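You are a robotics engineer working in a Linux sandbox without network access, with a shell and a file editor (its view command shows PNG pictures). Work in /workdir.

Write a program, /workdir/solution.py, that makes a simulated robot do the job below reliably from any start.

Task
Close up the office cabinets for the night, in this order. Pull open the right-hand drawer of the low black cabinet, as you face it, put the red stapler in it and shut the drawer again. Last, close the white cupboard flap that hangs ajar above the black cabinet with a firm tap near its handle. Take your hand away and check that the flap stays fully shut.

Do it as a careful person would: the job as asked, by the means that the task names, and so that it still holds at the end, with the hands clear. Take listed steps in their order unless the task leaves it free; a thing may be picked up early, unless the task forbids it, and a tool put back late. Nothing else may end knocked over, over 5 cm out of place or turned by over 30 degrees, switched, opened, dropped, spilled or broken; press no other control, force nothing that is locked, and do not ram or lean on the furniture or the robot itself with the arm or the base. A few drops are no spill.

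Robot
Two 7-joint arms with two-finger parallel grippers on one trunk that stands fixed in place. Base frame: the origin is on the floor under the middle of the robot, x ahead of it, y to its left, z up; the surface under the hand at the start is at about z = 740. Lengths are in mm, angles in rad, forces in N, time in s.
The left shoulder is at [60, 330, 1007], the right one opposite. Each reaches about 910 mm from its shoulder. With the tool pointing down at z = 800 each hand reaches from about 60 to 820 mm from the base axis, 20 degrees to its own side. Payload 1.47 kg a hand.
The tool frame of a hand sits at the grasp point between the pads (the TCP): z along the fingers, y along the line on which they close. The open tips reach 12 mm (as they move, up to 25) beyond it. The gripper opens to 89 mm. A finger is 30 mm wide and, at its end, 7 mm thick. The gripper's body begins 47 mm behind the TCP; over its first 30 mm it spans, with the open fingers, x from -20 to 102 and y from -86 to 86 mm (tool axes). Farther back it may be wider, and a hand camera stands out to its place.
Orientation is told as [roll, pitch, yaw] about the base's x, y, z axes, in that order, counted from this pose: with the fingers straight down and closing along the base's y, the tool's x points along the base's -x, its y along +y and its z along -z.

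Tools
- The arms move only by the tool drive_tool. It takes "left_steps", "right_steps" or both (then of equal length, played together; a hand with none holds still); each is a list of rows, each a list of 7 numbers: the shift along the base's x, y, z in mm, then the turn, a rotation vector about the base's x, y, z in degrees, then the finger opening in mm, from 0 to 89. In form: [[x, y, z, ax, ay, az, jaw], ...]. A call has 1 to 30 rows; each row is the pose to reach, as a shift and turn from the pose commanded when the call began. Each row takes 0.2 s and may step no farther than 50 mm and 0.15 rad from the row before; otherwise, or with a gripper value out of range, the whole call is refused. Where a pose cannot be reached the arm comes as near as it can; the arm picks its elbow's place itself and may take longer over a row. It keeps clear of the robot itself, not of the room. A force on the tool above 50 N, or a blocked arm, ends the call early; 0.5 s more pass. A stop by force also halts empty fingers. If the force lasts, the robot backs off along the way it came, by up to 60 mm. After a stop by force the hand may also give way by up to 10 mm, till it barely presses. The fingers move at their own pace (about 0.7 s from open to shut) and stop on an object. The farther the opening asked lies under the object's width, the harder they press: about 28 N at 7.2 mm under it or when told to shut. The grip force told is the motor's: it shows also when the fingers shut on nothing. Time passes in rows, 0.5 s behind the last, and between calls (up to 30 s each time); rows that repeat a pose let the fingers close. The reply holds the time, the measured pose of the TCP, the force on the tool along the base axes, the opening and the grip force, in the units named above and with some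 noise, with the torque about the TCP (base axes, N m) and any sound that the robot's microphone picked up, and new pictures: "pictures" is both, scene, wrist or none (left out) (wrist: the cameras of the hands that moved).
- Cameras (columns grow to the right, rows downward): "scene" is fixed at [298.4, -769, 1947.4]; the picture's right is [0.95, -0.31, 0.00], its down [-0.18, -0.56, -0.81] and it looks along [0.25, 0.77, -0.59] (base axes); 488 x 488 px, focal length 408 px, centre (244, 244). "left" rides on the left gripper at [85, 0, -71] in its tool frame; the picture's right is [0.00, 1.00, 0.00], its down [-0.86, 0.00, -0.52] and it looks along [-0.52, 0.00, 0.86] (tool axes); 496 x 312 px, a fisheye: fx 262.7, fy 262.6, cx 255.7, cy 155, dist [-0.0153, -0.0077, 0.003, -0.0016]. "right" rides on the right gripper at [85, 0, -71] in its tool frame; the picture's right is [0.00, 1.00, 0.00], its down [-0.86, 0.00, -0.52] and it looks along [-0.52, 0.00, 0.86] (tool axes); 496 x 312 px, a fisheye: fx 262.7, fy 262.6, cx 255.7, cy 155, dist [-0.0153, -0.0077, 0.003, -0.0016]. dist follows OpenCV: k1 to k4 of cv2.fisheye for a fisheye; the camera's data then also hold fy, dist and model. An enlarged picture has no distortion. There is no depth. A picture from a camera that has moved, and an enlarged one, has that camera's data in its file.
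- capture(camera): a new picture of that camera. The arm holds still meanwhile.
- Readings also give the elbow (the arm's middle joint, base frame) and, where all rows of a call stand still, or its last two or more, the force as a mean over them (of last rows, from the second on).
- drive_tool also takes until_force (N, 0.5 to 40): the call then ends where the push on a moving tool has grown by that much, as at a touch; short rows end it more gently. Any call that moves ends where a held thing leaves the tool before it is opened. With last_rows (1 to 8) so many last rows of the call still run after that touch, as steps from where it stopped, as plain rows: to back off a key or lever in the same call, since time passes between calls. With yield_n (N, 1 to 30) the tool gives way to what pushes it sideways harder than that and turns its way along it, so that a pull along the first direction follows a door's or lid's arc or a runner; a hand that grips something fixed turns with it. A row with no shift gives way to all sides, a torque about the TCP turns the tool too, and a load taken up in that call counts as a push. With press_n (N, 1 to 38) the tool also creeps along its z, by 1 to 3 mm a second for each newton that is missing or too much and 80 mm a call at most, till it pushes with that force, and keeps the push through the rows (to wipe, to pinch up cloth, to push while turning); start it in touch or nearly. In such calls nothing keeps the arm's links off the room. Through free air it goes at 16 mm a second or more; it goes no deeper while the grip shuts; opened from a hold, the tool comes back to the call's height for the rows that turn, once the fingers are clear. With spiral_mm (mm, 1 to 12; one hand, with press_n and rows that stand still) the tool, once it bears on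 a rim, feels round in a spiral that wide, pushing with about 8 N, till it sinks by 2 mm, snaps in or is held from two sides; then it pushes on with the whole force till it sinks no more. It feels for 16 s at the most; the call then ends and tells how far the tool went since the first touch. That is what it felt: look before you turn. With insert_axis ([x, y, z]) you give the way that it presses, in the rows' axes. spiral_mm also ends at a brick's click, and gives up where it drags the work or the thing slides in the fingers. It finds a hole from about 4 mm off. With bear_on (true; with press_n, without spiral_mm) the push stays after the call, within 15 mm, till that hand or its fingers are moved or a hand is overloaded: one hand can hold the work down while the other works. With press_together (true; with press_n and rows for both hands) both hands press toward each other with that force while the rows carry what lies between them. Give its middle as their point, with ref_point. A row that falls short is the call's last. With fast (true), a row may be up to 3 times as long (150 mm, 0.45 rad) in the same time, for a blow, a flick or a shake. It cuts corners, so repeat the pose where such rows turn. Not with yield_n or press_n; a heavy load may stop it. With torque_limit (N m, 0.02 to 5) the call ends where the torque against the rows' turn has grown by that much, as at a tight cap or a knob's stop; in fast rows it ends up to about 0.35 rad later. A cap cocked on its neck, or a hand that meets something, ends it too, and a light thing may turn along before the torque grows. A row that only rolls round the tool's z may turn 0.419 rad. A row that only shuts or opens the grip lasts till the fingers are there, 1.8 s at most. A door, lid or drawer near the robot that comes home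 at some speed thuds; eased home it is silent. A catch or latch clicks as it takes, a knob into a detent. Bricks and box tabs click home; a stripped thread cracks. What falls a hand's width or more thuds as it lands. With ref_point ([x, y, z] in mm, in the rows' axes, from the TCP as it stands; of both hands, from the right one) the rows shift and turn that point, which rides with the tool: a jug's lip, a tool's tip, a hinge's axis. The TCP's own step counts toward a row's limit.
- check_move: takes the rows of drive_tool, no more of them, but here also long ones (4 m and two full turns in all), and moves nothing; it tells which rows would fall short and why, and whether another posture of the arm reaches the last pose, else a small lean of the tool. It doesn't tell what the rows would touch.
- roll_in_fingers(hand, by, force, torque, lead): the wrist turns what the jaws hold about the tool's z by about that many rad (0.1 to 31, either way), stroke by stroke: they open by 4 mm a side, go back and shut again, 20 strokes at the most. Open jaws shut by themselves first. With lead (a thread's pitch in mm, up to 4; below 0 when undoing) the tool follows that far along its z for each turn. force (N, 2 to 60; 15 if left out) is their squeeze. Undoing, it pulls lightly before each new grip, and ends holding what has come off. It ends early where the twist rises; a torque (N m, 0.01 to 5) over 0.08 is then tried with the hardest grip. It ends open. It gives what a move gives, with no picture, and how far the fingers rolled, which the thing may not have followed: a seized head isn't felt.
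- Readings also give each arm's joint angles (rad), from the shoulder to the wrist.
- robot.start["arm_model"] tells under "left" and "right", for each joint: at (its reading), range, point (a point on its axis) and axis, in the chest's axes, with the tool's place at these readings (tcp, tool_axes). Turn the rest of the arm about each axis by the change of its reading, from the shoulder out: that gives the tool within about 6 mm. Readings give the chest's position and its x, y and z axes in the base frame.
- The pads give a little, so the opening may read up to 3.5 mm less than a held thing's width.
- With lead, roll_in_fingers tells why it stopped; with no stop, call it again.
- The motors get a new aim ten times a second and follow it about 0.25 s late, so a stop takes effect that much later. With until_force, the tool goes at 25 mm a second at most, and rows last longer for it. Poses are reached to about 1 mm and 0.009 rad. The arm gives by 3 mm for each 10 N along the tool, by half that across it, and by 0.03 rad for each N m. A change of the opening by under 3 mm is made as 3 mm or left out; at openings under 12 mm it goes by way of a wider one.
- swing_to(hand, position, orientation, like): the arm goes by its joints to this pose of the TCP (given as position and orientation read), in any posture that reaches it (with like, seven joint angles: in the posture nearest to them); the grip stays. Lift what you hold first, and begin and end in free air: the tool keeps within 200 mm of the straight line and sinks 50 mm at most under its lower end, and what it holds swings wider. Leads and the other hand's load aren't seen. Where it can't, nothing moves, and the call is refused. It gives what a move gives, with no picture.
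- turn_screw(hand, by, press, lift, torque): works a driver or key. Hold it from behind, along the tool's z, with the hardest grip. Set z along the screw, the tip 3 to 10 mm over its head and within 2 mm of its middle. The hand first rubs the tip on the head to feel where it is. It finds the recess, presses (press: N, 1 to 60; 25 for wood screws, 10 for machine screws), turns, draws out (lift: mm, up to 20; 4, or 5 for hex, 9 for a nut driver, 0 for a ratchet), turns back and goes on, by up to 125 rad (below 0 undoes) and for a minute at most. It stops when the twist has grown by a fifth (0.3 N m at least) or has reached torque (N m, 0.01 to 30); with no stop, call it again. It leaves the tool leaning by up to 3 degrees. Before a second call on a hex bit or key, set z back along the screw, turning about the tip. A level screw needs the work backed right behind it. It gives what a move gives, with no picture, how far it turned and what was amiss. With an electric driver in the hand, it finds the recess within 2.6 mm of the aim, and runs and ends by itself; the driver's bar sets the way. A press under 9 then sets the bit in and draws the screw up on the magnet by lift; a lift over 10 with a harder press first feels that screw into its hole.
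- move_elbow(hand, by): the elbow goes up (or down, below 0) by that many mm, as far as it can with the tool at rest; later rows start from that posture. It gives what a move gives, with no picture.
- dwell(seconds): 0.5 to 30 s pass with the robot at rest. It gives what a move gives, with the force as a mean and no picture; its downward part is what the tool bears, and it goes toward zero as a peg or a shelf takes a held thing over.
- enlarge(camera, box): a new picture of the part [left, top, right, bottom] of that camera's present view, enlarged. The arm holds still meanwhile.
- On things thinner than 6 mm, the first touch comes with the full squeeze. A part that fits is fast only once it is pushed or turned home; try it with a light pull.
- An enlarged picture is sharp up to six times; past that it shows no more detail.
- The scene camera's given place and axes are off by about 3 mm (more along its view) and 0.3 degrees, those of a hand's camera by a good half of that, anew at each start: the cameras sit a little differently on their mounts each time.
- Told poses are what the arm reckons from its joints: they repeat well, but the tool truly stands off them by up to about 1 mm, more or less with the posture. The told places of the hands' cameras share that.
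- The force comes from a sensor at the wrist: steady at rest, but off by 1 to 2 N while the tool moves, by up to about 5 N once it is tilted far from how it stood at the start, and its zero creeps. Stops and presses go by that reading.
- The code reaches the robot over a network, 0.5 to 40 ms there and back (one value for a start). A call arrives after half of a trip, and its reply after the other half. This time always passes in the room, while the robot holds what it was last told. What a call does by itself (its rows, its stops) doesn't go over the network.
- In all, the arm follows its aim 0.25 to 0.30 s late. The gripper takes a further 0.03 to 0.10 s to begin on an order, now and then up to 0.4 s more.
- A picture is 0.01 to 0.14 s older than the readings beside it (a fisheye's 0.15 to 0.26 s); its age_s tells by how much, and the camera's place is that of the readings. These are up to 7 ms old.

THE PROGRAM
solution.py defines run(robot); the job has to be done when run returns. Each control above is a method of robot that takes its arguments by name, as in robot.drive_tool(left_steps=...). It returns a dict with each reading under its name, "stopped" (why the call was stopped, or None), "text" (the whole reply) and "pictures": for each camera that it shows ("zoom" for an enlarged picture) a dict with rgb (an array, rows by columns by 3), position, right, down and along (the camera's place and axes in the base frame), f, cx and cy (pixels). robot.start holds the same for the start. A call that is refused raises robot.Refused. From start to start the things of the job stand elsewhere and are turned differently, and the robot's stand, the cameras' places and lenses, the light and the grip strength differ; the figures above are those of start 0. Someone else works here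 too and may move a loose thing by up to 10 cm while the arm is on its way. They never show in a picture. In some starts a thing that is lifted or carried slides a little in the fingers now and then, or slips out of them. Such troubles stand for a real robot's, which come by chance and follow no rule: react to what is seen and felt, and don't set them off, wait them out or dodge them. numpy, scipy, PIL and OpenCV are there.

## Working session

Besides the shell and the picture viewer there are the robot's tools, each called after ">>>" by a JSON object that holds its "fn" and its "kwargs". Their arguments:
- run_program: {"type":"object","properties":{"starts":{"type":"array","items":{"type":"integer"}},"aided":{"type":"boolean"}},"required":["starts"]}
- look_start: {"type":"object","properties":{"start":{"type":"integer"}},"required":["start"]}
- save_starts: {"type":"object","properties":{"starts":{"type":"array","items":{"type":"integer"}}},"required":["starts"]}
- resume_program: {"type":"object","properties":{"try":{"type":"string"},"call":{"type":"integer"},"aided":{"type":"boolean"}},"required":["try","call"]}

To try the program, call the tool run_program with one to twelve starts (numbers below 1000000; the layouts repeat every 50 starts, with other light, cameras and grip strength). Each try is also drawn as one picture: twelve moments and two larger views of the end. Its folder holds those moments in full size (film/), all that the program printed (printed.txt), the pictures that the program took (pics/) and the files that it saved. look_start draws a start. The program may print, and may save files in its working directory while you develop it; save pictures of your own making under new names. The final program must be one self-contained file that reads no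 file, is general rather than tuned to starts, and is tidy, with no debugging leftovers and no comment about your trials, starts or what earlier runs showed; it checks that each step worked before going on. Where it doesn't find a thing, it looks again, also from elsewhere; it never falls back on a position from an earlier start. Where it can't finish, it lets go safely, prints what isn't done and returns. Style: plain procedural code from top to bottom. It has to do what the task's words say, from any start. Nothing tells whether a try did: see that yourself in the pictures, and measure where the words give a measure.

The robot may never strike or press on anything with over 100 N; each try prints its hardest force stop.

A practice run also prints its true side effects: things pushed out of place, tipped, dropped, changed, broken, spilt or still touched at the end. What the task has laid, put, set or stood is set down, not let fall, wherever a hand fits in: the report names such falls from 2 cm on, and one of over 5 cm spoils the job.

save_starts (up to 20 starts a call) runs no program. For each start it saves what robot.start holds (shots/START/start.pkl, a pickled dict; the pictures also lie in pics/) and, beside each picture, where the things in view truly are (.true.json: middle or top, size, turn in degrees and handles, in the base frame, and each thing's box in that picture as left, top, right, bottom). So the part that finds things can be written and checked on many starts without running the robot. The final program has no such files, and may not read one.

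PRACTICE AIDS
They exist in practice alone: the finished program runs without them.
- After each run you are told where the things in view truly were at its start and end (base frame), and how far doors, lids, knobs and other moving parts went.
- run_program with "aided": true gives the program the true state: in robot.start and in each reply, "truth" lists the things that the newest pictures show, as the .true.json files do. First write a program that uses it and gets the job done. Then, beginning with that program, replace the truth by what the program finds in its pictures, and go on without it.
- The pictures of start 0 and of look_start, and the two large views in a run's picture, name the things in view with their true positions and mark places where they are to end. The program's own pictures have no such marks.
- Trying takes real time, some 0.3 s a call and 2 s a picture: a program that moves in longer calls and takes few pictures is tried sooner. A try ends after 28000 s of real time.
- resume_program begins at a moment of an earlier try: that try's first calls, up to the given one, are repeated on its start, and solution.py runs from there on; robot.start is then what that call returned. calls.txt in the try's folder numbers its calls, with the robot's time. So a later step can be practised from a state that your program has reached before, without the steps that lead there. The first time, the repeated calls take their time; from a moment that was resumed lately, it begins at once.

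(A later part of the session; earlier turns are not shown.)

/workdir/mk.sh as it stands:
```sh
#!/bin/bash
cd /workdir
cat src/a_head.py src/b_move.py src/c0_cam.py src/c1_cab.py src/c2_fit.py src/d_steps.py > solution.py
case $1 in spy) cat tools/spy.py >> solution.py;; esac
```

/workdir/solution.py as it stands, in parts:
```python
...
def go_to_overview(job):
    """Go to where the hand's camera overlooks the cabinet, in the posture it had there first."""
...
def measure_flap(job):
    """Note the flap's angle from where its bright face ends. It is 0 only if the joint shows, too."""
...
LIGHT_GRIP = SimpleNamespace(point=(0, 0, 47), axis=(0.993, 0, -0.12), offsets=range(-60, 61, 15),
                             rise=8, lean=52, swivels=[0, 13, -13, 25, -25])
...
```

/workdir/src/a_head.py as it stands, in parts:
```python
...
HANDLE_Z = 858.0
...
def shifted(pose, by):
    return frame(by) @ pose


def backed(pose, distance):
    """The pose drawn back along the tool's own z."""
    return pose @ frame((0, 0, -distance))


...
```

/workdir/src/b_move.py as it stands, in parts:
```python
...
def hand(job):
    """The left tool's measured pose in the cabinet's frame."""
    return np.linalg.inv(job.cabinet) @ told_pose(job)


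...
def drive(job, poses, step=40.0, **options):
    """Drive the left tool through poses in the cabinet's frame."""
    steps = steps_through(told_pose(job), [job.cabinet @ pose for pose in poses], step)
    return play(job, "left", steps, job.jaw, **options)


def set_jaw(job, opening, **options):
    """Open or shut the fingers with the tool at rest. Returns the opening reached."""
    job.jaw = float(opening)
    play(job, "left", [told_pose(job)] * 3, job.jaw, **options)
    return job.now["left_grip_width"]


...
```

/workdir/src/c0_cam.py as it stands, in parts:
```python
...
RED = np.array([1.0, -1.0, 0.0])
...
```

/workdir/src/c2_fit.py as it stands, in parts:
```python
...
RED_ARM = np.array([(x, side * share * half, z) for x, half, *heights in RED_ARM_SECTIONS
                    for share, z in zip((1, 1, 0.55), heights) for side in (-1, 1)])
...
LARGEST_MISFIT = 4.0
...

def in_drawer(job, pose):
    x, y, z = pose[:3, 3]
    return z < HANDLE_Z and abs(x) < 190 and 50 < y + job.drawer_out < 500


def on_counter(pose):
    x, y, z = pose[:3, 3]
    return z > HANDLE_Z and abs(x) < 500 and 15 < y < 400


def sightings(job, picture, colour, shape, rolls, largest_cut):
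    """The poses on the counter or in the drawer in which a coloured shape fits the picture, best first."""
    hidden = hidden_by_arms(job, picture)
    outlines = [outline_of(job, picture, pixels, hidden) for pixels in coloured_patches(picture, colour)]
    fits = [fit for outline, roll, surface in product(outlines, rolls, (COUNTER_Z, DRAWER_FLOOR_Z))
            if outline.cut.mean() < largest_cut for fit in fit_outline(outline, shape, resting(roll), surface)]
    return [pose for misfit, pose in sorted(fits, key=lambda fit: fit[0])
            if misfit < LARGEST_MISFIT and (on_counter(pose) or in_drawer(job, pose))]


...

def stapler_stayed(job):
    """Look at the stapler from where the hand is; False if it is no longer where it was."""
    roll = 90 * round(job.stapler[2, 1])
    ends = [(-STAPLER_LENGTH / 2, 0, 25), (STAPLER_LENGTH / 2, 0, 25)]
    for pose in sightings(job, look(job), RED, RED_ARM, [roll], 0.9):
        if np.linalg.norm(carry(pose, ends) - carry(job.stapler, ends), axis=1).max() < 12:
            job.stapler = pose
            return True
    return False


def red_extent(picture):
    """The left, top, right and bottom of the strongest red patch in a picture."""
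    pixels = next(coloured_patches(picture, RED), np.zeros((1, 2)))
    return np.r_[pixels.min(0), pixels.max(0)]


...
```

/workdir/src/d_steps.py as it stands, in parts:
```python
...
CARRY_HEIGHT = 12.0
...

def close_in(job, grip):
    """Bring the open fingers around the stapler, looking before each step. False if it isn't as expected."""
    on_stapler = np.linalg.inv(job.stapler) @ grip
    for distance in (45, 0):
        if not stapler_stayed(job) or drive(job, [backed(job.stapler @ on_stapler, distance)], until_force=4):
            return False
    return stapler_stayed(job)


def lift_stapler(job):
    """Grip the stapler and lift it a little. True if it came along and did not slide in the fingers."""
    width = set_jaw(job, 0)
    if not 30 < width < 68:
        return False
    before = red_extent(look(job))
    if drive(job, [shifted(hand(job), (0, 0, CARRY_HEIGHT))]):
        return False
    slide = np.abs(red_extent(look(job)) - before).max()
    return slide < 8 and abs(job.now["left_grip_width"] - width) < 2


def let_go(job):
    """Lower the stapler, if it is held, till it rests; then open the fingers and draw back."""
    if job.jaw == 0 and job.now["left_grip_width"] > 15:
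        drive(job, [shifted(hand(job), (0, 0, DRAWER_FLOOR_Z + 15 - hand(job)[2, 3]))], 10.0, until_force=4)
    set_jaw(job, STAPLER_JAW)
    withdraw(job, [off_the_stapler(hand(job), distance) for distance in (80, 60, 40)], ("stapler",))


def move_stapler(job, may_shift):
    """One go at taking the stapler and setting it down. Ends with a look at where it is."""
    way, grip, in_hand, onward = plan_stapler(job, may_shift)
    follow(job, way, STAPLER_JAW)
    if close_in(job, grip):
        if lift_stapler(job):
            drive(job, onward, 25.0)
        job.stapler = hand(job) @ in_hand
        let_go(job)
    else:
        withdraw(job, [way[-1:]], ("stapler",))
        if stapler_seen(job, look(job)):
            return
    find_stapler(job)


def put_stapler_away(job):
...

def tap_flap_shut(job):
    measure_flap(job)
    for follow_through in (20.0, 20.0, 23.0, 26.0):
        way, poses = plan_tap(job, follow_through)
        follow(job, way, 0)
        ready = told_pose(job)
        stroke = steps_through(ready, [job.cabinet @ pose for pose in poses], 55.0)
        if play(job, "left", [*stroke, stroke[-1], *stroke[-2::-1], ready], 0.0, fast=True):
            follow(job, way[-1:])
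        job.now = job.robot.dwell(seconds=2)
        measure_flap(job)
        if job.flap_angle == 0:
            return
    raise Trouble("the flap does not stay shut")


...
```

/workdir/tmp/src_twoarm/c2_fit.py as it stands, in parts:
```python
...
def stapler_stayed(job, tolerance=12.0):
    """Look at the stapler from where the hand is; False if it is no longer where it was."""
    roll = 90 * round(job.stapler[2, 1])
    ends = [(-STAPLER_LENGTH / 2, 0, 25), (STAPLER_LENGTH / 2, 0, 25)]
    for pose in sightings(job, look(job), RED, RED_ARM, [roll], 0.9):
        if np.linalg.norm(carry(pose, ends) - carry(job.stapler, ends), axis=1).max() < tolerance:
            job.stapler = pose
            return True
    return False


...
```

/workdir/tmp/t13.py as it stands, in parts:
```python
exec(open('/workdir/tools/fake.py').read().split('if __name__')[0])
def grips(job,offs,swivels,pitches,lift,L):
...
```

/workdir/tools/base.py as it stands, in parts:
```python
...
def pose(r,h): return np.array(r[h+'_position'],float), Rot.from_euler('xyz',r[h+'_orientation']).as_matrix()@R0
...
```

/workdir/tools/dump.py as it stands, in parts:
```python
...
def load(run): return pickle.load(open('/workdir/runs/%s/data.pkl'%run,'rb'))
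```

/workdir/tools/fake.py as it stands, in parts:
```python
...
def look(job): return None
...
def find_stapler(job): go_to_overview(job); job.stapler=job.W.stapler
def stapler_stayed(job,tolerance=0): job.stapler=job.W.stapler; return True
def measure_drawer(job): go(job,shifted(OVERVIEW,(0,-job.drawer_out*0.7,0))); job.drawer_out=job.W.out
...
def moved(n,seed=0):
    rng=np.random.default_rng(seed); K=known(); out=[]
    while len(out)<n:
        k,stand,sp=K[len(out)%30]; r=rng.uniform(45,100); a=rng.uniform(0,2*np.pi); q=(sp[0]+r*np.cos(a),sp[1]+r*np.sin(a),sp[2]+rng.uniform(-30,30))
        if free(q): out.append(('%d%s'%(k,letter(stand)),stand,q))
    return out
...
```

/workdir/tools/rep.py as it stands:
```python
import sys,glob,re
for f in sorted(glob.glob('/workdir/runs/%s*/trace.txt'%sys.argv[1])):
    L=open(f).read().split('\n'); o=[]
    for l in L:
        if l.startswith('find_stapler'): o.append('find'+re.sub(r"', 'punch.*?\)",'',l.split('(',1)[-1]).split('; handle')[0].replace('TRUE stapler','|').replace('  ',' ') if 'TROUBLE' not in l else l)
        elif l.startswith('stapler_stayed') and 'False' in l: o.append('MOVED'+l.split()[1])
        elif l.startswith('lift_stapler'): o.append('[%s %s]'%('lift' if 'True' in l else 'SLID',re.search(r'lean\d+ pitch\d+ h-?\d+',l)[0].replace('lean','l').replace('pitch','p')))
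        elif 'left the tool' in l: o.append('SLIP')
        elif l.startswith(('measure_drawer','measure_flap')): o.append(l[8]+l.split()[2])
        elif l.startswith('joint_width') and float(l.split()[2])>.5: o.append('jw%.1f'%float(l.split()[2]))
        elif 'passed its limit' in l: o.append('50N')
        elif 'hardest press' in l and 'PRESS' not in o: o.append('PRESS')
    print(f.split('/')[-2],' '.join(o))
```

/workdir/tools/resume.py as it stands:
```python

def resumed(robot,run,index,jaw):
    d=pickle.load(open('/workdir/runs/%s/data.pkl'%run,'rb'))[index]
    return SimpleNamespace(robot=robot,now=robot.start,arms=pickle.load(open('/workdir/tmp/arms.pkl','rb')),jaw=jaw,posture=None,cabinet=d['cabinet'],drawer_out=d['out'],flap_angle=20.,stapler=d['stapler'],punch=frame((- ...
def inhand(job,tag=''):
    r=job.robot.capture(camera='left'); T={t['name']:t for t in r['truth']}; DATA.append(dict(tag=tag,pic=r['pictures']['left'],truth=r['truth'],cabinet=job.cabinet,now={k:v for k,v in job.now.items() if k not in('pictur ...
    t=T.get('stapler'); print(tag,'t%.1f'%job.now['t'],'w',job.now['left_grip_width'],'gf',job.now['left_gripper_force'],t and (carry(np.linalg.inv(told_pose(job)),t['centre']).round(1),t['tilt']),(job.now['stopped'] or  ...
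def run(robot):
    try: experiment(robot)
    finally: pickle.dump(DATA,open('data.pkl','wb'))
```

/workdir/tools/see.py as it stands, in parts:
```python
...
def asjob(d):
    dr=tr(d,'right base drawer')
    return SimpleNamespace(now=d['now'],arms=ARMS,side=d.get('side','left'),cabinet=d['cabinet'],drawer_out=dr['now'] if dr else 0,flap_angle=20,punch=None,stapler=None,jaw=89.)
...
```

```bash
cd /workdir && python3 - <<'E'
s=open('src/d_steps.py').read()
s=s.replace('''def tap_flap_shut(job):
    measure_flap(job)''','''def tap_flap_shut(job):
    go_to_overview(job)
    measure_flap(job)''')
open('src/d_steps.py','w').write(s)
E
grep -n "" runs/019_start52/calls.txt | sed -n 30,42p | tr '\n' ';'; echo; grep -n "" runs/024_start62/calls.txt | sed -n 14,22p | tr '\n' ';'
cat > tmp/e9.py <<'E'

def experiment(robot):
    job=resumed(robot,'019_start52',6,89.); job.stapler=None; _J.append(job)
    put_stapler_away(job)
E
./mk.sh spy; cat tools/resume.py tmp/e9.py >> solution.py
```

```text
30:30 55.5 s dwell;31:31 55.5 s capture;32:32 56.5 s drive_tool;33:33 58.3 s drive_tool;34:34 60.0 s drive_tool;35:35 61.9 s drive_tool;36:36 64.0 s drive_tool;37:37 64.8 s drive_tool;38:38 65.8 s dwell;39:39 65.8 s capture;40:40 68.2 s drive_tool;41:41 69.2 s dwell;42:42 69.2 s capture;
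14:14 38.2 s dwell;15:15 38.2 s capture;16:16 40.0 s drive_tool;17:17 40.8 s drive_tool;18:18 41.8 s dwell;19:19 41.8 s capture;20:20 46.7 s drive_tool;21:21 47.7 s dwell;22:22 47.7 s capture;
```

>>> {"fn": "resume_program", "kwargs": {"try": "019_start52", "call": 37, "aided": true}}

```text
start 52: the program ran to its end; ended at 99 s after 28 calls; force stops 0; side effects: none; picture: runs/025_start52/film.png
truly, at the start (base frame, mm): right base drawer middle [864.0, 174.0, 841.0], slid to 0.0 (shut 0.0, open 374.0); stapler middle [850.0, 146.0, 971.0], turned -47.0 degrees; right cupboard flap middle [687.0, 285.0, 1580.0], turned to 20.0 degrees (shut 0.0, open 85.0); price list middle [544.0, 375.0, 959.0], turned 39.0 degrees; colour meter middle [442.0, -397.0, 855.0], turned -105.0 degrees; service log middle [283.0, 636.0, 961.0], turned 45.0 degrees; hole punch lever middle [710.0, 252.0, 1013.0], turned to -0.0 degrees (shut 0.0, open 16.0)
truly, at the end (base frame, mm): right base drawer middle [653.0, -37.0, 841.0], slid to 297.7 (shut 0.0, open 374.0); stapler middle [630.0, -53.0, 831.0], turned -45.0 degrees; inside of the right base drawer top [699.0, 9.0, 812.0], turned -45.0 degrees; right cupboard flap middle [687.0, 285.0, 1580.0], turned to 20.0 degrees (shut 0.0, open 85.0); hole punch lever middle [710.0, 252.0, 1013.0], turned to -0.0 degrees (shut 0.0, open 16.0); hole punch middle [714.0, 262.0, 974.0], turned -25.0 degrees; stapler arm middle [614.0, -72.0, 830.0], turned to -0.0 degrees (shut 0.0, open 9.0); sealed deionised water bottle middle [962.0, 0.0, 1110.0], turned -75.0 degrees; price list middle [544.0, 375.0, 959.0], turned 39.0 degrees; mains cable spool middle [417.0, -785.0, 925.0], turned -135.0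 degrees
truly, parts that move: right base drawer slides from 0 (shut) to 374 (open) mm: 0 at the start, 0 to 297.7 on the way, 297.7 at the end; right cupboard flap turns from 0 (shut) to 85 (open) degrees: 20 at the start, 20 to 20 on the way, 20 at the end; hole punch lever turns from 0 (shut) to 16 (open) degrees: -0 at the start, -0 to -0 on the way, -0 at the end; stapler arm turns from 0 (shut) to 9 (open) degrees: -0 at the start, -0 to 4.5 on the way, -0 at the end; middle base drawer slides from 0 (shut) to 374 (open) mm: 0 at the start, 0 to 0 on the way, 0 at the end; right base door turns from 0 (shut) to 100 (open) degrees: 0 at the start, 0 to 0 on the way, 0 at the end
```

```bash
cd /workdir && cut -c1-230 runs/025*/trace.txt; cat > tmp/e9.py <<'E'

def experiment(robot):
    job=resumed(robot,'024_start62',1,89.); job.stapler=None; job.drawer_out=298.
    LIGHT_GRIP.swivels=[25,-25]
    put_stapler_away(job)
E
./mk.sh spy; cat tools/resume.py tmp/e9.py >> solution.py
```

```text
   play l t66 n1 [ -90. -100. 1190.] miss 0 F [0.4 0.1 0.4] T [-0.04  0.11  0.03] w 88.5 q [ 1.  -0.1 -0.3  1.9 -1.1  0.7  1.3]   
   play l t67 n1 [ -90. -100. 1190.] miss 0 F [ 0.1 -0.3  0.2] T [-0.03  0.05  0.04] w 88.5 q [ 1.  -0.1 -0.3  1.9 -1.1  0.7  1.3]   
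stapler_seen #0 True [  8. 103. 974.] h3 r90 TRUE stapler [ 12.  84. 954.] h3 r0 tilt 91; handle [   5. -299.  858.] out 297.7; flap 20.0
find_stapler #0  ('[  8. 103. 974.] h3 r90', 'punch', '[-166.  163.  955.] h20 r0') TRUE stapler [ 12.  84. 954.] h3 r0 tilt 91; handle [   5. -299.  858.] out 297.7; flap 20.0
   play l t70 n7 [   7.   73. 1075.] miss 1 F [-0.3  0.3 -0.1] T [-0.07  0.02 -0.01] w 80.4 q [ 0.4  0.6 -0.1  1.2  0.4  0.8 -0.6]   
stapler_stayed #1 True [ 11. 104. 974.] h4 r90 TRUE stapler [ 12.  84. 954.] h3 r0 tilt 91; handle [   5. -299.  858.] out 297.7; flap 20.0
   play l t74 n2 [  31.   77. 1024.] miss 1 F [0.5 0.1 0.4] T [0.02 0.09 0.02] w 80.4 q [ 0.4  0.7 -0.1  1.1  0.4  0.8 -0.7] {'until_force': 4}  
stapler_stayed #2 True [ 10. 103. 974.] h4 r90 TRUE stapler [ 12.  84. 954.] h3 r0 tilt 91; handle [   5. -299.  858.] out 297.7; flap 20.0
   play l t78 n2 [ 56.  80. 987.] miss 0 F [-0.3  0.4 -0.1] T [-0.1   0.02 -0.03] w 80.4 q [ 0.4  0.8 -0.1  1.   0.4  0.7 -0.6] {'until_force': 4}  
stapler_stayed #3 True [ 10. 101. 974.] h6 r90 TRUE stapler [ 12.  84. 954.] h3 r0 tilt 91; handle [   5. -299.  858.] out 297.7; flap 20.0
   play l t80 n3 [ 56.  80. 988.] miss 1 F [ 0.9 -0.4  2.2] T [-0.07  0.21  0.02] w 48.4 q [ 0.4  0.8 -0.1  1.   0.4  0.7 -0.6]   
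   play l t83 n1 [  57.   79. 1000.] miss 1 F [-0.2  0.4 -2.5] T [-0.15 -0.04 -0.03] w 47.9 q [ 0.4  0.8 -0.1  1.   0.4  0.8 -0.6]   
lift_stapler #5 True (array([260, 176, 308, 311]), array([261, 176, 307, 311]), 47.9, 20.0, 'lean3 pitch54 h33') TRUE stapler [ 12.  85. 967.] h4 r0 tilt 93; handle [   5. -299.  858.] out 297.7; flap 20.0
   play l t88 n14 [  45. -129.  883.] miss 1 F [ 0.1 -0.1 -2.1] T [-0.07 -0.01  0.02] w 47.9 q [ 0.7  0.6 -0.1  1.7  0.4  0.2 -0.4]   
   play l t90 n6 [  45. -130.  845.] miss 18 F [ 0.3  0.  -1.8] T [-0.05  0.02 -0.01] w 47.9 q [ 0.7  0.7 -0.1  1.7  0.4  0.1 -0.4] {'until_force': 4} stopped in row 5 (left hand): the force on the tool changed by as much as was a
   play l t92 n3 [  46. -130.  844.] miss 0 F [ 0.  -0.1  0.1] T [0.   0.02 0.01] w 80.4 q [ 0.7  0.7 -0.1  1.7  0.4  0.1 -0.4]   
   play l t93 n4 [  -2. -135.  932.] miss 1 F [ 0.2 -0.1  0.3] T [0.   0.05 0.02] w 80.4 q [ 0.8  0.4 -0.2  1.9  0.3  0.2 -0.4]   
   play l t96 n7 [ -90. -100. 1189.] miss 1 F [ 0.3 -0.1  0. ] T [-0.04  0.03  0.04] w 88.8 q [ 1.8 -0.2 -1.   1.9 -1.2  0.8  1.4]   
   play l t98 n1 [ -90. -100. 1190.] miss 0 F [ 0.4 -0.1  0. ] T [-0.02  0.04  0.05] w 88.8 q [ 1.  -0.1 -0.3  1.9 -1.1  0.7  1.3]   
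stapler_seen #6 True [  -2. -101.  831.] h1 r90 TRUE stapler [   0. -121.  811.] h0 r0 tilt 91; handle [   5. -299.  858.] out 297.7; flap 20.0
find_stapler #6  ('[  -2. -101.  831.] h1 r90', 'punch', '[-166.  163.  955.] h20 r0') TRUE stapler [   0. -121.  811.] h0 r0 tilt 91; handle [   5. -299.  858.] out 297.7; flap 20.0
```

>>> {"fn": "resume_program", "kwargs": {"try": "024_start62", "call": 15, "aided": true}}

```text
start 62: the program ran to its end; ended at 113 s after 60 calls; force stops 0; side effects: none; picture: runs/026_start62/film.png
truly, at the start (base frame, mm): right base drawer middle [864.0, 174.0, 841.0], slid to 0.0 (shut 0.0, open 374.0); stapler middle [841.0, 66.0, 971.0], turned 66.0 degrees; right cupboard flap middle [687.0, 285.0, 1580.0], turned to 20.0 degrees (shut 0.0, open 85.0); price list middle [544.0, 375.0, 959.0], turned 39.0 degrees; colour meter middle [442.0, -397.0, 855.0], turned -105.0 degrees; service log middle [283.0, 636.0, 961.0], turned 45.0 degrees; hole punch lever middle [710.0, 252.0, 1013.0], turned to -0.0 degrees (shut 0.0, open 16.0)
truly, at the end (base frame, mm): right base drawer middle [653.0, -37.0, 841.0], slid to 298.6 (shut 0.0, open 374.0); stapler middle [644.0, -47.0, 828.0], turned 155.0 degrees; inside of the right base drawer top [698.0, 8.0, 812.0], turned -45.0 degrees; right cupboard flap middle [687.0, 285.0, 1580.0], turned to 20.0 degrees (shut 0.0, open 85.0); hole punch lever middle [710.0, 252.0, 1013.0], turned to -0.0 degrees (shut 0.0, open 16.0); stapler arm middle [643.0, -47.0, 853.0], turned to -0.0 degrees (shut 0.0, open 9.0); hole punch middle [714.0, 262.0, 974.0], turned -25.0 degrees; sealed deionised water bottle middle [962.0, 0.0, 1110.0], turned -75.0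 degrees; price list middle [544.0, 375.0, 959.0], turned 39.0 degrees; mains cable spool middle [417.0, -785.0, 925.0], turned -135.0 degrees; sealed deionised water bottle middle [1011.0, -66.0, 1110.0], turned -65.0 degrees
truly, parts that move: right base drawer slides from 0 (shut) to 374 (open) mm: 0 at the start, 0 to 298.6 on the way, 298.6 at the end; right cupboard flap turns from 0 (shut) to 85 (open) degrees: 20 at the start, 20 to 20 on the way, 20 at the end; hole punch lever turns from 0 (shut) to 16 (open) degrees: -0 at the start, -0 to -0 on the way, -0 at the end; stapler arm turns from 0 (shut) to 9 (open) degrees: -0 at the start, -0 to -0 on the way, -0 at the end; middle base drawer slides from 0 (shut) to 374 (open) mm: 0 at the start, 0 to 0 on the way, 0 at the end; right base door turns from 0 (shut) to 100 (open) degrees: 0 at the start, 0 to 0 on the way, 0 at the end
```

```bash
cd /workdir && grep -v "^   play.*w [78][0-9]" runs/026*/trace.txt | cut -c1-200
```

```text
stapler_seen #0 True [ 61. 111. 955.] h111 r0 TRUE stapler [ 62. 114. 955.] h111 r0 tilt 0; handle [  -1. -297.  858.] out 298.5; flap 20.0
find_stapler #0  ('[ 61. 111. 955.] h111 r0', 'punch', '[-165.  163.  955.] h19 r0') TRUE stapler [ 62. 114. 955.] h111 r0 tilt 0; handle [  -1. -297.  858.] out 298.5; flap 20.0
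stapler_stayed #1 True [ 60. 114. 955.] h111 r0 TRUE stapler [ 62. 114. 955.] h111 r0 tilt 0; handle [  -1. -297.  858.] out 298.5; flap 20.0
stapler_stayed #2 False [ 60. 114. 955.] h111 r0 TRUE stapler [ 24. 163. 955.] h113 r0 tilt 0; handle [  -1. -297.  858.] out 298.5; flap 20.0
stapler_seen #3 True [ 23. 161. 955.] h113 r0 TRUE stapler [ 24. 163. 955.] h113 r0 tilt 0; handle [  -1. -297.  858.] out 298.5; flap 20.0
stapler_stayed #4 True [ 22. 163. 955.] h113 r0 TRUE stapler [ 24. 163. 955.] h113 r0 tilt 0; handle [  -1. -297.  858.] out 298.5; flap 20.0
stapler_stayed #5 True [ 22. 163. 955.] h113 r0 TRUE stapler [ 24. 163. 955.] h113 r0 tilt 0; handle [  -1. -297.  858.] out 298.5; flap 20.0
stapler_stayed #6 True [ 21. 162. 955.] h115 r0 TRUE stapler [ 24. 163. 955.] h113 r0 tilt 0; handle [  -1. -297.  858.] out 298.5; flap 20.0
   play l t66 n3 [  18.  162. 1014.] miss 4 F [2.4 0.6 2.8] T [ 0.25 -0.21 -0.11] w 36.8 q [ 0.2  0.9 -0.   0.9  0.3  0.8 -1.5]   
   play l t68 n1 [  17.  161. 1020.] miss 6 F [ 0.8 -0.2 -2.7] T [0.06 0.03 0.03] w 35.2 q [ 0.2  0.9 -0.   0.8  0.3  0.9 -1.5]   
lift_stapler #8 True (array([222,  58, 315, 311]), array([220,  56, 308, 311]), 35.2, 17.8, 'lean28 pitch54 h54') TRUE stapler [ 28. 158. 956.] h132 r0 tilt 6; handle [  -1. -297.  858.] out 298.5; fl
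   play l t72 n16 [ -16.   73. 1023.] miss 1 F [ 1.1 -0.3 -2.2] T [0.1  0.08 0.1 ] w 35.2 q [ 0.9  0.8 -0.8  1.1  0.   1.   0.1]   
   play l t74 n20 [ -16.   73. 1020.] miss 193 F [ 0.8 -0.2 -1.9] T [0.08 0.07 0.08] w 35.2 q [ 0.9  0.8 -0.8  1.1  0.   1.   0.1] {'until_force': 4} stopped in row 2 (left hand): the force on the too
stapler_seen #9 True [ -6.  79. 955.] h-161 r0 TRUE stapler [ -6.  81. 955.] h-160 r0 tilt 0; handle [  -1. -297.  858.] out 298.5; flap 20.0
find_stapler #9  ('[ -6.  79. 955.] h-161 r0', 'punch', '[-166.  162.  955.] h20 r0') TRUE stapler [ -6.  81. 955.] h-160 r0 tilt 0; handle [  -1. -297.  858.] out 298.5; flap 20.0
stapler_stayed #10 True [ -7.  80. 955.] h-160 r0 TRUE stapler [ -6.  81. 955.] h-160 r0 tilt 0; handle [  -1. -297.  858.] out 298.5; flap 20.0
stapler_stayed #11 True [ -7.  80. 955.] h-160 r0 TRUE stapler [ -6.  81. 955.] h-160 r0 tilt 0; handle [  -1. -297.  858.] out 298.5; flap 20.0
stapler_stayed #12 True [ -6.  79. 955.] h-159 r0 TRUE stapler [ -6.  81. 955.] h-160 r0 tilt 0; handle [  -1. -297.  858.] out 298.5; flap 20.0
   play l t97 n3 [ -8.  80. 985.] miss 0 F [ 0.6 -1.3 -0.1] T [ 0.01 -0.01  0.03] w 37.9 q [ 0.4  0.8 -0.2  0.9  0.2  1.1 -0.2]   
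   play l t99 n1 [ -7.  81. 997.] miss 1 F [ 0.9  0.1 -1.3] T [0.07 0.09 0.  ] w 37.9 q [ 0.4  0.8 -0.2  0.9  0.1  1.2 -0.2]   
lift_stapler #14 True (array([194,  59, 312, 311]), array([194,  59, 312, 311]), 37.9, 21.4, 'lean2 pitch72 h31') TRUE stapler [ -7.  82. 967.] h-160 r0 tilt 0; handle [  -1. -297.  858.] out 298.5; f
   play l t104 n13 [   0. -106.  882.] miss 1 F [ 0.6 -0.  -2.2] T [0.03 0.04 0.01] w 34.8 q [ 0.7  0.6 -0.2  1.5  0.   0.7  0.2]   
   play l t106 n6 [   0. -106.  849.] miss 22 F [-0.8 -0.1 -0.2] T [-0.02 -0.05  0.02] w 34.8 q [ 0.7  0.7 -0.2  1.5  0.   0.6  0.2] {'until_force': 4} stopped in row 5 (left hand): the force on the t
stapler_seen #15 True [   1. -105.  812.] h-160 r0 TRUE stapler [   1. -104.  812.] h-160 r0 tilt 0; handle [  -1. -297.  858.] out 298.6; flap 20.0
find_stapler #15  ('[   1. -105.  812.] h-160 r0', 'punch', '[-165.  162.  955.] h19 r0') TRUE stapler [   1. -104.  812.] h-160 r0 tilt 0; handle [  -1. -297.  858.] out 298.6; flap 20.0
```

```bash
cd /workdir && python3 - <<'E'
s=open('src/c2_fit.py').read()
s=s.replace('''def in_drawer(job, pose):
    x, y, z = pose[:3, 3]
    return z < HANDLE_Z and abs(x) < 190 and 50 < y + job.drawer_out < 500
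''','''def in_drawer(job, pose):
    """Whether a pose lies on the part of the drawer's floor that can be seen."""
    x, y, z = pose[:3, 3]
    return z < HANDLE_Z and abs(x) < 190 and 50 - job.drawer_out < y < 70
''')
s=s.replace('''            if misfit < LARGEST_MISFIT and (on_counter(pose) or in_drawer(job, pose))]''','''            if (on_counter(pose) and misfit < LARGEST_MISFIT)
            or (in_drawer(job, pose) and misfit < 2 * LARGEST_MISFIT)]''')
s=s.replace('''def stapler_stayed(job):
    """Look at the stapler from where the hand is; False if it is no longer where it was."""''','''def stapler_stayed(job, picture, tolerance=12.0):
    """Whether a close picture shows the stapler where it is expected. If so, its pose is refined."""''').replace('sightings(job, look(job), RED, RED_ARM, [roll], 0.9)','sightings(job, picture, RED, RED_ARM, [roll], 0.9)').replace('.max() < 12:','.max() < tolerance:')
open('src/c2_fit.py','w').write(s)
s=open('src/d_steps.py').read()
a=s.index('def close_in'); b=s.index('def let_go')
s=s[:a]+'''def close_in(job, grip):
    """Bring the open fingers around the stapler, looking before each step. False if it has moved."""
    on_stapler = np.linalg.inv(job.stapler) @ grip
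    for distance in (45, 0):
        if not stapler_stayed(job, look(job)):
            return False
        if drive(job, [backed(job.stapler @ on_stapler, distance)], until_force=4):
            return False
    return stapler_stayed(job, look(job))


def lift_stapler(job, in_hand):
    """Grip the stapler and lift it a little. True if it is held as planned and has not slid."""
    width = set_jaw(job, 0)
    job.stapler, gripped = hand(job) @ in_hand, look(job)
    if not (30 < width < 68 and stapler_stayed(job, gripped, tolerance=30.0)):
        return False
    if drive(job, [shifted(hand(job), (0, 0, CARRY_HEIGHT))]):
        return False
    slide = np.abs(red_extent(look(job)) - red_extent(gripped)).max()
    return slide < 8 and abs(job.now["left_grip_width"] - width) < 2


'''+s[b:]
s=s.replace("if lift_stapler(job):","if lift_stapler(job, in_hand):")
open('src/d_steps.py','w').write(s)
s=open('tools/fake.py').read()
s=s.replace("def stapler_stayed(job,tolerance=0): job.stapler=job.W.stapler; return True","def stapler_stayed(job,p,tolerance=0): job.stapler=job.W.stapler; return True")
open('tools/fake.py','w').write(s)
s=open('tools/rep.py').read()
s=s.replace(".replace('  ',' ')",".replace('  ',' ').strip()")
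open('tools/rep.py','w').write(s)
E
cat > tmp/t.py <<'E'
import os; os.environ['SRC']='a_head b_move c0_cam c1_cab c2_fit d_steps'
exec(open('/workdir/tools/see.py').read())
for f in sorted(glob.glob('/workdir/runs/02[456]*/data.pkl')):
    D=pickle.load(open(f,'rb'))
    for i,d in enumerate(D):
        if d['tag']=='lift_stapler':
            d=D[i-1]; job=asjob(d); job.stapler=d['stapler']; job.drawer_out=d['out']; print(f[14:25],i-1,stapler_stayed(job,d['pic'],30),end='; ')
E
python3 tmp/t.py; OMP_NUM_THREADS=1 python3 tools/fake.py known; ./mk.sh spy
```

```text
024_start52 6 True; 024_start52 12 True; 024_start53 6 True; 024_start53 12 True; 024_start57 6 True; 024_start57 12 True; 024_start57 19 True; 024_start60 8 True; 024_start60 14 True; 024_start62 10 True; 024_start62 16 True; 024_start63 6 True; 024_start63 12 True; 024_start63 18 True; 024_start64 6 True; 024_start64 12 True; 024_start64 18 True; 024_start75 6 True; 024_start75 12 True; 025_start52 4 True; 026_start62 7 True; 026_start62 13 True; known 30 of 30 max time 6 grips [ 0 15 15]
```

>>> {"fn": "run_program", "kwargs": {"starts": [66,67,68,69,70,71,72,73,74,76,77,79]}}

```text
start 66: the program ran to its end; ended at 117 s after 63 calls; force stops 0; side effects: none; picture: runs/027_start66/film.png
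truly, at the start (base frame, mm): right base drawer middle [864.0, 174.0, 841.0], slid to 0.0 (shut 0.0, open 374.0); stapler middle [800.0, 43.0, 971.0], turned 142.0 degrees; right cupboard flap middle [687.0, 285.0, 1580.0], turned to 20.0 degrees (shut 0.0, open 85.0); price list middle [544.0, 375.0, 959.0], turned 39.0 degrees; colour meter middle [442.0, -397.0, 855.0], turned -105.0 degrees; service log middle [283.0, 636.0, 961.0], turned 45.0 degrees; hole punch lever middle [710.0, 252.0, 1013.0], turned to -0.0 degrees (shut 0.0, open 16.0)
truly, at the end (base frame, mm): right base drawer middle [864.0, 174.0, 841.0], slid to 0.0 (shut 0.0, open 374.0); right cupboard flap middle [737.0, 336.0, 1571.0], turned to 0.0 degrees (shut 0.0, open 85.0); mains cable spool middle [417.0, -785.0, 925.0], turned -135.0 degrees
truly, parts that move: right base drawer slides from 0 (shut) to 374 (open) mm: 0 at the start, 0 to 296.7 on the way, 0 at the end; right cupboard flap turns from 0 (shut) to 85 (open) degrees: 20 at the start, 0 to 20 on the way, 0 at the end; hole punch lever turns from 0 (shut) to 16 (open) degrees: -0 at the start, -0 to -0 on the way, -0 at the end; stapler arm turns from 0 (shut) to 9 (open) degrees: -0 at the start, -0 to -0 on the way, -0 at the end; middle base drawer slides from 0 (shut) to 374 (open) mm: 0 at the start, 0 to 0 on the way, 0 at the end; right base door turns from 0 (shut) to 100 (open) degrees: 0 at the start, 0 to 0 on the way, 0 at the end
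Done: the stapler is in the shut drawer, and the flap stays shut.

start 67: the program ran to its end; ended at 119 s after 63 calls; force stops 1, the hardest at 50 N; side effects: none; picture: runs/027_start67/film.png
truly, at the start (base frame, mm): right base drawer middle [438.0, 734.0, 841.0], slid to 0.0 (shut 0.0, open 374.0); stapler middle [451.0, 603.0, 971.0], turned -15.0 degrees; right cupboard flap middle [234.0, 688.0, 1580.0], turned to 20.0 degrees (shut 0.0, open 85.0); stapler arm middle [452.0, 603.0, 996.0], turned to -0.0 degrees (shut 0.0, open 9.0); hole punch lever middle [274.0, 680.0, 1013.0], turned to -0.0 degrees (shut 0.0, open 16.0)
truly, at the end (base frame, mm): right base drawer middle [438.0, 734.0, 841.0], slid to 0.0 (shut 0.0, open 374.0); right cupboard flap middle [234.0, 759.0, 1571.0], turned to 0.0 degrees (shut 0.0, open 85.0)
truly, parts that move: right base drawer slides from 0 (shut) to 374 (open) mm: 0 at the start, 0 to 299.6 on the way, 0 at the end; right cupboard flap turns from 0 (shut) to 85 (open) degrees: 20 at the start, -0 to 20 on the way, 0 at the end; stapler arm turns from 0 (shut) to 9 (open) degrees: -0 at the start, -0 to -0 on the way, -0 at the end; hole punch lever turns from 0 (shut) to 16 (open) degrees: -0 at the start, -0 to -0 on the way, -0 at the end; middle base drawer slides from 0 (shut) to 374 (open) mm: 0 at the start, 0 to 0 on the way, 0 at the end; right base door turns from 0 (shut) to 100 (open) degrees: 0 at the start, 0 to 0 on the way, 0 at the end
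Done: the stapler is in the shut drawer, and the flap stays shut.

start 68: the program ran to its end; ended at 148 s after 86 calls; force stops 0; side effects: none; picture: runs/027_start68/film.png
truly, at the start (base frame, mm): right base drawer middle [864.0, 174.0, 841.0], slid to 0.0 (shut 0.0, open 374.0); stapler middle [849.0, 156.0, 971.0], turned -20.0 degrees; right cupboard flap middle [687.0, 285.0, 1580.0], turned to 20.0 degrees (shut 0.0, open 85.0); price list middle [544.0, 375.0, 959.0], turned 39.0 degrees; colour meter middle [442.0, -397.0, 855.0], turned -105.0 degrees; service log middle [283.0, 636.0, 961.0], turned 45.0 degrees; hole punch lever middle [710.0, 252.0, 1013.0], turned to -0.0 degrees (shut 0.0, open 16.0)
truly, at the end (base frame, mm): right base drawer middle [864.0, 174.0, 841.0], slid to 0.0 (shut 0.0, open 374.0); right cupboard flap middle [737.0, 336.0, 1571.0], turned to 0.0 degrees (shut 0.0, open 85.0); mains cable spool middle [417.0, -785.0, 925.0], turned -135.0 degrees
truly, parts that move: right base drawer slides from 0 (shut) to 374 (open) mm: 0 at the start, 0 to 298.8 on the way, 0 at the end; right cupboard flap turns from 0 (shut) to 85 (open) degrees: 20 at the start, 0 to 20 on the way, 0 at the end; hole punch lever turns from 0 (shut) to 16 (open) degrees: -0 at the start, -0 to -0 on the way, -0 at the end; stapler arm turns from 0 (shut) to 9 (open) degrees: -0 at the start, -0 to 3.5 on the way, -0 at the end; middle base drawer slides from 0 (shut) to 374 (open) mm: 0 at the start, 0 to 0 on the way, 0 at the end; right base door turns from 0 (shut) to 100 (open) degrees: 0 at the start, 0 to 0 on the way, 0 at the end
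Done: the stapler is in the shut drawer, and the flap stays shut.

start 69: the program ran to its end; ended at 167 s after 96 calls; force stops 1, the hardest at 50 N; side effects: none; picture: runs/027_start69/film.png
truly, at the start (base frame, mm): right base drawer middle [864.0, 174.0, 841.0], slid to 0.0 (shut 0.0, open 374.0); stapler middle [844.0, 88.0, 971.0], turned -108.0 degrees; right cupboard flap middle [687.0, 285.0, 1580.0], turned to 20.0 degrees (shut 0.0, open 85.0); price list middle [544.0, 375.0, 959.0], turned 39.0 degrees; colour meter middle [442.0, -397.0, 855.0], turned -105.0 degrees; service log middle [283.0, 636.0, 961.0], turned 45.0 degrees; hole punch lever middle [710.0, 252.0, 1013.0], turned to -0.0 degrees (shut 0.0, open 16.0)
truly, at the end (base frame, mm): right base drawer middle [864.0, 174.0, 841.0], slid to -0.0 (shut 0.0, open 374.0); right cupboard flap middle [737.0, 336.0, 1571.0], turned to 0.0 degrees (shut 0.0, open 85.0); mains cable spool middle [417.0, -785.0, 925.0], turned -135.0 degrees
truly, parts that move: right base drawer slides from 0 (shut) to 374 (open) mm: 0 at the start, 0 to 296.2 on the way, -0 at the end; right cupboard flap turns from 0 (shut) to 85 (open) degrees: 20 at the start, -0 to 20 on the way, 0 at the end; hole punch lever turns from 0 (shut) to 16 (open) degrees: -0 at the start, -0 to -0 on the way, -0 at the end; stapler arm turns from 0 (shut) to 9 (open) degrees: -0 at the start, -0 to 3.8 on the way, -0 at the end; middle base drawer slides from 0 (shut) to 374 (open) mm: 0 at the start, 0 to 0 on the way, 0 at the end; right base door turns from 0 (shut) to 100 (open) degrees: 0 at the start, 0 to 0 on the way, 0 at the end
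Done: the stapler is in the shut drawer, and the flap stays shut.

start 70: the program ran to its end; ended at 113 s after 62 calls; force stops 0; side effects: none; picture: runs/027_start70/film.png
truly, at the start (base frame, mm): right base drawer middle [828.0, 138.0, 841.0], slid to 0.0 (shut 0.0, open 374.0); stapler middle [783.0, 39.0, 971.0], turned -173.0 degrees; right cupboard flap middle [652.0, 250.0, 1580.0], turned to 20.0 degrees (shut 0.0, open 85.0); price list middle [509.0, 339.0, 959.0], turned 39.0 degrees; service log middle [247.0, 601.0, 961.0], turned 45.0 degrees; colour meter middle [407.0, -432.0, 855.0], turned -105.0 degrees; grants binder middle [594.0, 608.0, 1112.0], turned -45.0 degrees; leases binder middle [547.0, 655.0, 1112.0], turned -45.0 degrees; hole punch lever middle [674.0, 217.0, 1013.0], turned to -0.0 degrees (shut 0.0, open 16.0); travel binder middle [501.0, 701.0, 1112.0], turned -45.0 degrees; middle base drawer middle [516.0, 451.0, 841.0], slid to 0.0 (shut 0.0, open 374.0)
truly, at the end (base frame, mm): right base drawer middle [828.0, 138.0, 841.0], slid to 0.0 (shut 0.0, open 374.0); right cupboard flap middle [702.0, 300.0, 1571.0], turned to -0.0 degrees (shut 0.0, open 85.0); colour meter middle [407.0, -432.0, 855.0], turned -105.0 degrees; mains cable spool middle [382.0, -820.0, 925.0], turned -135.0 degrees
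truly, parts that move: right base drawer slides from 0 (shut) to 374 (open) mm: 0 at the start, 0 to 296.2 on the way, 0 at the end; right cupboard flap turns from 0 (shut) to 85 (open) degrees: 20 at the start, -0 to 20 on the way, -0 at the end; hole punch lever turns from 0 (shut) to 16 (open) degrees: -0 at the start, -0 to -0 on the way, -0 at the end; middle base drawer slides from 0 (shut) to 374 (open) mm: 0 at the start, 0 to 0 on the way, 0 at the end; stapler arm turns from 0 (shut) to 9 (open) degrees: -0 at the start, -0 to -0 on the way, -0 at the end; right base door turns from 0 (shut) to 100 (open) degrees: 0 at the start, 0 to 0 on the way, 0 at the end
Done: the stapler is in the shut drawer, and the flap stays shut.

start 71: the program ran to its end; ended at 156 s after 95 calls; force stops 0; side effects: none; picture: runs/027_start71/film.png
truly, at the start (base frame, mm): right base drawer middle [899.0, 138.0, 841.0], slid to 0.0 (shut 0.0, open 374.0); stapler middle [835.0, 76.0, 971.0], turned -71.0 degrees; right cupboard flap middle [722.0, 250.0, 1580.0], turned to 20.0 degrees (shut 0.0, open 85.0); price list middle [580.0, 339.0, 959.0], turned 39.0 degrees; service log middle [318.0, 601.0, 961.0], turned 45.0 degrees; colour meter middle [477.0, -432.0, 855.0], turned -105.0 degrees
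truly, at the end (base frame, mm): right base drawer middle [899.0, 138.0, 841.0], slid to 0.0 (shut 0.0, open 374.0); right cupboard flap middle [773.0, 300.0, 1571.0], turned to -0.0 degrees (shut 0.0, open 85.0)
truly, parts that move: right base drawer slides from 0 (shut) to 374 (open) mm: 0 at the start, 0 to 296.1 on the way, 0 at the end; right cupboard flap turns from 0 (shut) to 85 (open) degrees: 20 at the start, -0 to 20 on the way, -0 at the end; stapler arm turns from 0 (shut) to 9 (open) degrees: -0 at the start, -0 to 0.2 on the way, -0 at the end; hole punch lever turns from 0 (shut) to 16 (open) degrees: -0 at the start, -0 to -0 on the way, -0 at the end; middle base drawer slides from 0 (shut) to 374 (open) mm: 0 at the start, 0 to 0 on the way, 0 at the end; right base door turns from 0 (shut) to 100 (open) degrees: 0 at the start, 0 to 0 on the way, 0 at the end
Done: the stapler is in the shut drawer, and the flap stays shut.

start 72: the program ran to its end; ended at 145 s after 85 calls; force stops 0; side effects: none; picture: runs/027_start72/film.png
truly, at the start (base frame, mm): right base drawer middle [899.0, 138.0, 841.0], slid to 0.0 (shut 0.0, open 374.0); stapler middle [875.0, 69.0, 971.0], turned -1.0 degrees; right cupboard flap middle [722.0, 250.0, 1580.0], turned to 20.0 degrees (shut 0.0, open 85.0); price list middle [580.0, 339.0, 959.0], turned 39.0 degrees; service log middle [318.0, 601.0, 961.0], turned 45.0 degrees; colour meter middle [477.0, -432.0, 855.0], turned -105.0 degrees
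truly, at the end (base frame, mm): right base drawer middle [899.0, 138.0, 841.0], slid to 0.0 (shut 0.0, open 374.0); right cupboard flap middle [773.0, 300.0, 1571.0], turned to 0.0 degrees (shut 0.0, open 85.0)
truly, parts that move: right base drawer slides from 0 (shut) to 374 (open) mm: 0 at the start, 0 to 297.3 on the way, 0 at the end; right cupboard flap turns from 0 (shut) to 85 (open) degrees: 20 at the start, 0 to 20 on the way, 0 at the end; hole punch lever turns from 0 (shut) to 16 (open) degrees: -0 at the start, -0 to -0 on the way, -0 at the end; stapler arm turns from 0 (shut) to 9 (open) degrees: -0 at the start, -0 to 2.3 on the way, -0 at the end; middle base drawer slides from 0 (shut) to 374 (open) mm: 0 at the start, 0 to 0 on the way, 0 at the end; right base door turns from 0 (shut) to 100 (open) degrees: 0 at the start, 0 to 0 on the way, 0 at the end
Done: the stapler is in the shut drawer, and the flap stays shut.

start 73: the program ran to its end; ended at 130 s after 75 calls; force stops 0; side effects: none; picture: runs/027_start73/film.png
truly, at the start (base frame, mm): right base drawer middle [864.0, 174.0, 841.0], slid to 0.0 (shut 0.0, open 374.0); stapler middle [841.0, 93.0, 971.0], turned -4.0 degrees; right cupboard flap middle [687.0, 285.0, 1580.0], turned to 20.0 degrees (shut 0.0, open 85.0); price list middle [544.0, 375.0, 959.0], turned 39.0 degrees; colour meter middle [442.0, -397.0, 855.0], turned -105.0 degrees; service log middle [283.0, 636.0, 961.0], turned 45.0 degrees; hole punch lever middle [710.0, 252.0, 1013.0], turned to -0.0 degrees (shut 0.0, open 16.0)
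truly, at the end (base frame, mm): right base drawer middle [864.0, 174.0, 841.0], slid to -0.0 (shut 0.0, open 374.0); right cupboard flap middle [737.0, 336.0, 1571.0], turned to -0.0 degrees (shut 0.0, open 85.0); mains cable spool middle [417.0, -785.0, 925.0], turned -135.0 degrees
truly, parts that move: right base drawer slides from 0 (shut) to 374 (open) mm: 0 at the start, 0 to 295.4 on the way, -0 at the end; right cupboard flap turns from 0 (shut) to 85 (open) degrees: 20 at the start, -0 to 20 on the way, -0 at the end; hole punch lever turns from 0 (shut) to 16 (open) degrees: -0 at the start, -0 to -0 on the way, -0 at the end; stapler arm turns from 0 (shut) to 9 (open) degrees: -0 at the start, -0 to -0 on the way, -0 at the end; middle base drawer slides from 0 (shut) to 374 (open) mm: 0 at the start, 0 to 0 on the way, 0 at the end; right base door turns from 0 (shut) to 100 (open) degrees: 0 at the start, 0 to 0 on the way, 0 at the end
Done: the stapler is in the shut drawer, and the flap stays shut.

start 74: the program ran to its end; ended at 117 s after 64 calls; force stops 1, the hardest at 50 N; side effects: none; picture: runs/027_start74/film.png
truly, at the start (base frame, mm): right base drawer middle [438.0, 734.0, 841.0], slid to 0.0 (shut 0.0, open 374.0); stapler middle [479.0, 595.0, 971.0], turned -150.0 degrees; right cupboard flap middle [234.0, 688.0, 1580.0], turned to 20.0 degrees (shut 0.0, open 85.0); stapler arm middle [478.0, 594.0, 996.0], turned to -0.0 degrees (shut 0.0, open 9.0); hole punch lever middle [274.0, 680.0, 1013.0], turned to -0.0 degrees (shut 0.0, open 16.0)
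truly, at the end (base frame, mm): right base drawer middle [438.0, 734.0, 841.0], slid to 0.0 (shut 0.0, open 374.0); right cupboard flap middle [234.0, 759.0, 1571.0], turned to 0.0 degrees (shut 0.0, open 85.0)
truly, parts that move: right base drawer slides from 0 (shut) to 374 (open) mm: 0 at the start, 0 to 298.5 on the way, 0 at the end; right cupboard flap turns from 0 (shut) to 85 (open) degrees: 20 at the start, -0 to 20 on the way, 0 at the end; stapler arm turns from 0 (shut) to 9 (open) degrees: -0 at the start, -0 to -0 on the way, -0 at the end; hole punch lever turns from 0 (shut) to 16 (open) degrees: -0 at the start, -0 to -0 on the way, -0 at the end; middle base drawer slides from 0 (shut) to 374 (open) mm: 0 at the start, 0 to 0 on the way, 0 at the end; right base door turns from 0 (shut) to 100 (open) degrees: 0 at the start, 0 to 0 on the way, 0 at the end
Done: the stapler is in the shut drawer, and the flap stays shut.

start 76: the program ran to its end; ended at 120 s after 64 calls; force stops 0; side effects: none; picture: runs/027_start76/film.png
truly, at the start (base frame, mm): right base drawer middle [438.0, 734.0, 841.0], slid to 0.0 (shut 0.0, open 374.0); stapler middle [488.0, 634.0, 971.0], turned -86.0 degrees; right cupboard flap middle [234.0, 688.0, 1580.0], turned to 20.0 degrees (shut 0.0, open 85.0); stapler arm middle [488.0, 633.0, 996.0], turned to -0.0 degrees (shut 0.0, open 9.0); hole punch lever middle [274.0, 680.0, 1013.0], turned to -0.0 degrees (shut 0.0, open 16.0)
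truly, at the end (base frame, mm): right base drawer middle [438.0, 734.0, 841.0], slid to 0.0 (shut 0.0, open 374.0); right cupboard flap middle [234.0, 759.0, 1571.0], turned to 0.0 degrees (shut 0.0, open 85.0)
truly, parts that move: right base drawer slides from 0 (shut) to 374 (open) mm: 0 at the start, 0 to 298.4 on the way, 0 at the end; right cupboard flap turns from 0 (shut) to 85 (open) degrees: 20 at the start, 0 to 20 on the way, 0 at the end; stapler arm turns from 0 (shut) to 9 (open) degrees: -0 at the start, -0 to -0 on the way, -0 at the end; hole punch lever turns from 0 (shut) to 16 (open) degrees: -0 at the start, -0 to -0 on the way, -0 at the end; middle base drawer slides from 0 (shut) to 374 (open) mm: 0 at the start, 0 to 0 on the way, 0 at the end; right base door turns from 0 (shut) to 100 (open) degrees: 0 at the start, 0 to 0 on the way, 0 at the end
Done: the stapler is in the shut drawer, and the flap stays shut.

start 77: the program ran to its end; ended at 116 s after 63 calls; force stops 1, the hardest at 50 N; side effects: none; picture: runs/027_start77/film.png
truly, at the start (base frame, mm): right base drawer middle [864.0, 174.0, 841.0], slid to 0.0 (shut 0.0, open 374.0); stapler middle [835.0, 69.0, 971.0], turned -56.0 degrees; right cupboard flap middle [687.0, 285.0, 1580.0], turned to 20.0 degrees (shut 0.0, open 85.0); price list middle [544.0, 375.0, 959.0], turned 39.0 degrees; colour meter middle [442.0, -397.0, 855.0], turned -105.0 degrees; service log middle [283.0, 636.0, 961.0], turned 45.0 degrees; hole punch lever middle [710.0, 252.0, 1013.0], turned to -0.0 degrees (shut 0.0, open 16.0)
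truly, at the end (base frame, mm): right base drawer middle [864.0, 174.0, 841.0], slid to 0.0 (shut 0.0, open 374.0); right cupboard flap middle [737.0, 336.0, 1571.0], turned to 0.0 degrees (shut 0.0, open 85.0); mains cable spool middle [417.0, -785.0, 925.0], turned -135.0 degrees
truly, parts that move: right base drawer slides from 0 (shut) to 374 (open) mm: 0 at the start, 0 to 296.7 on the way, 0 at the end; right cupboard flap turns from 0 (shut) to 85 (open) degrees: 20 at the start, -0 to 20 on the way, 0 at the end; hole punch lever turns from 0 (shut) to 16 (open) degrees: -0 at the start, -0 to -0 on the way, -0 at the end; stapler arm turns from 0 (shut) to 9 (open) degrees: -0 at the start, -0 to -0 on the way, -0 at the end; middle base drawer slides from 0 (shut) to 374 (open) mm: 0 at the start, 0 to 0 on the way, 0 at the end; right base door turns from 0 (shut) to 100 (open) degrees: 0 at the start, 0 to 0 on the way, 0 at the end
Done: the stapler is in the shut drawer, and the flap stays shut.

start 79: the program ran to its end; ended at 117 s after 63 calls; force stops 0; side effects: none; picture: runs/027_start79/film.png
truly, at the start (base frame, mm): right base drawer middle [438.0, 684.0, 841.0], slid to 0.0 (shut 0.0, open 374.0); stapler middle [482.0, 625.0, 971.0], turned 12.0 degrees; right cupboard flap middle [234.0, 638.0, 1580.0], turned to 20.0 degrees (shut 0.0, open 85.0); hole punch lever middle [274.0, 630.0, 1013.0], turned to -0.0 degrees (shut 0.0, open 16.0); stapler arm middle [483.0, 625.0, 996.0], turned to -0.0 degrees (shut 0.0, open 9.0); hole punch middle [270.0, 640.0, 974.0], turned 20.0 degrees; sealed deionised water bottle middle [630.0, 630.0, 1110.0], turned -30.0 degrees
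truly, at the end (base frame, mm): right base drawer middle [438.0, 684.0, 841.0], slid to 0.1 (shut 0.0, open 374.0); right cupboard flap middle [234.0, 709.0, 1571.0], turned to -0.0 degrees (shut 0.0, open 85.0)
truly, parts that move: right base drawer slides from 0 (shut) to 374 (open) mm: 0 at the start, 0 to 298.5 on the way, 0.1 at the end; right cupboard flap turns from 0 (shut) to 85 (open) degrees: 20 at the start, -0 to 20 on the way, -0 at the end; hole punch lever turns from 0 (shut) to 16 (open) degrees: -0 at the start, -0 to -0 on the way, -0 at the end; stapler arm turns from 0 (shut) to 9 (open) degrees: -0 at the start, -0 to -0 on the way, -0 at the end; middle base drawer slides from 0 (shut) to 374 (open) mm: 0 at the start, 0 to 0 on the way, 0 at the end; right base door turns from 0 (shut) to 100 (open) degrees: 0 at the start, 0 to 0 on the way, 0 at the end
Done: the stapler is in the shut drawer, and the flap stays shut.
```

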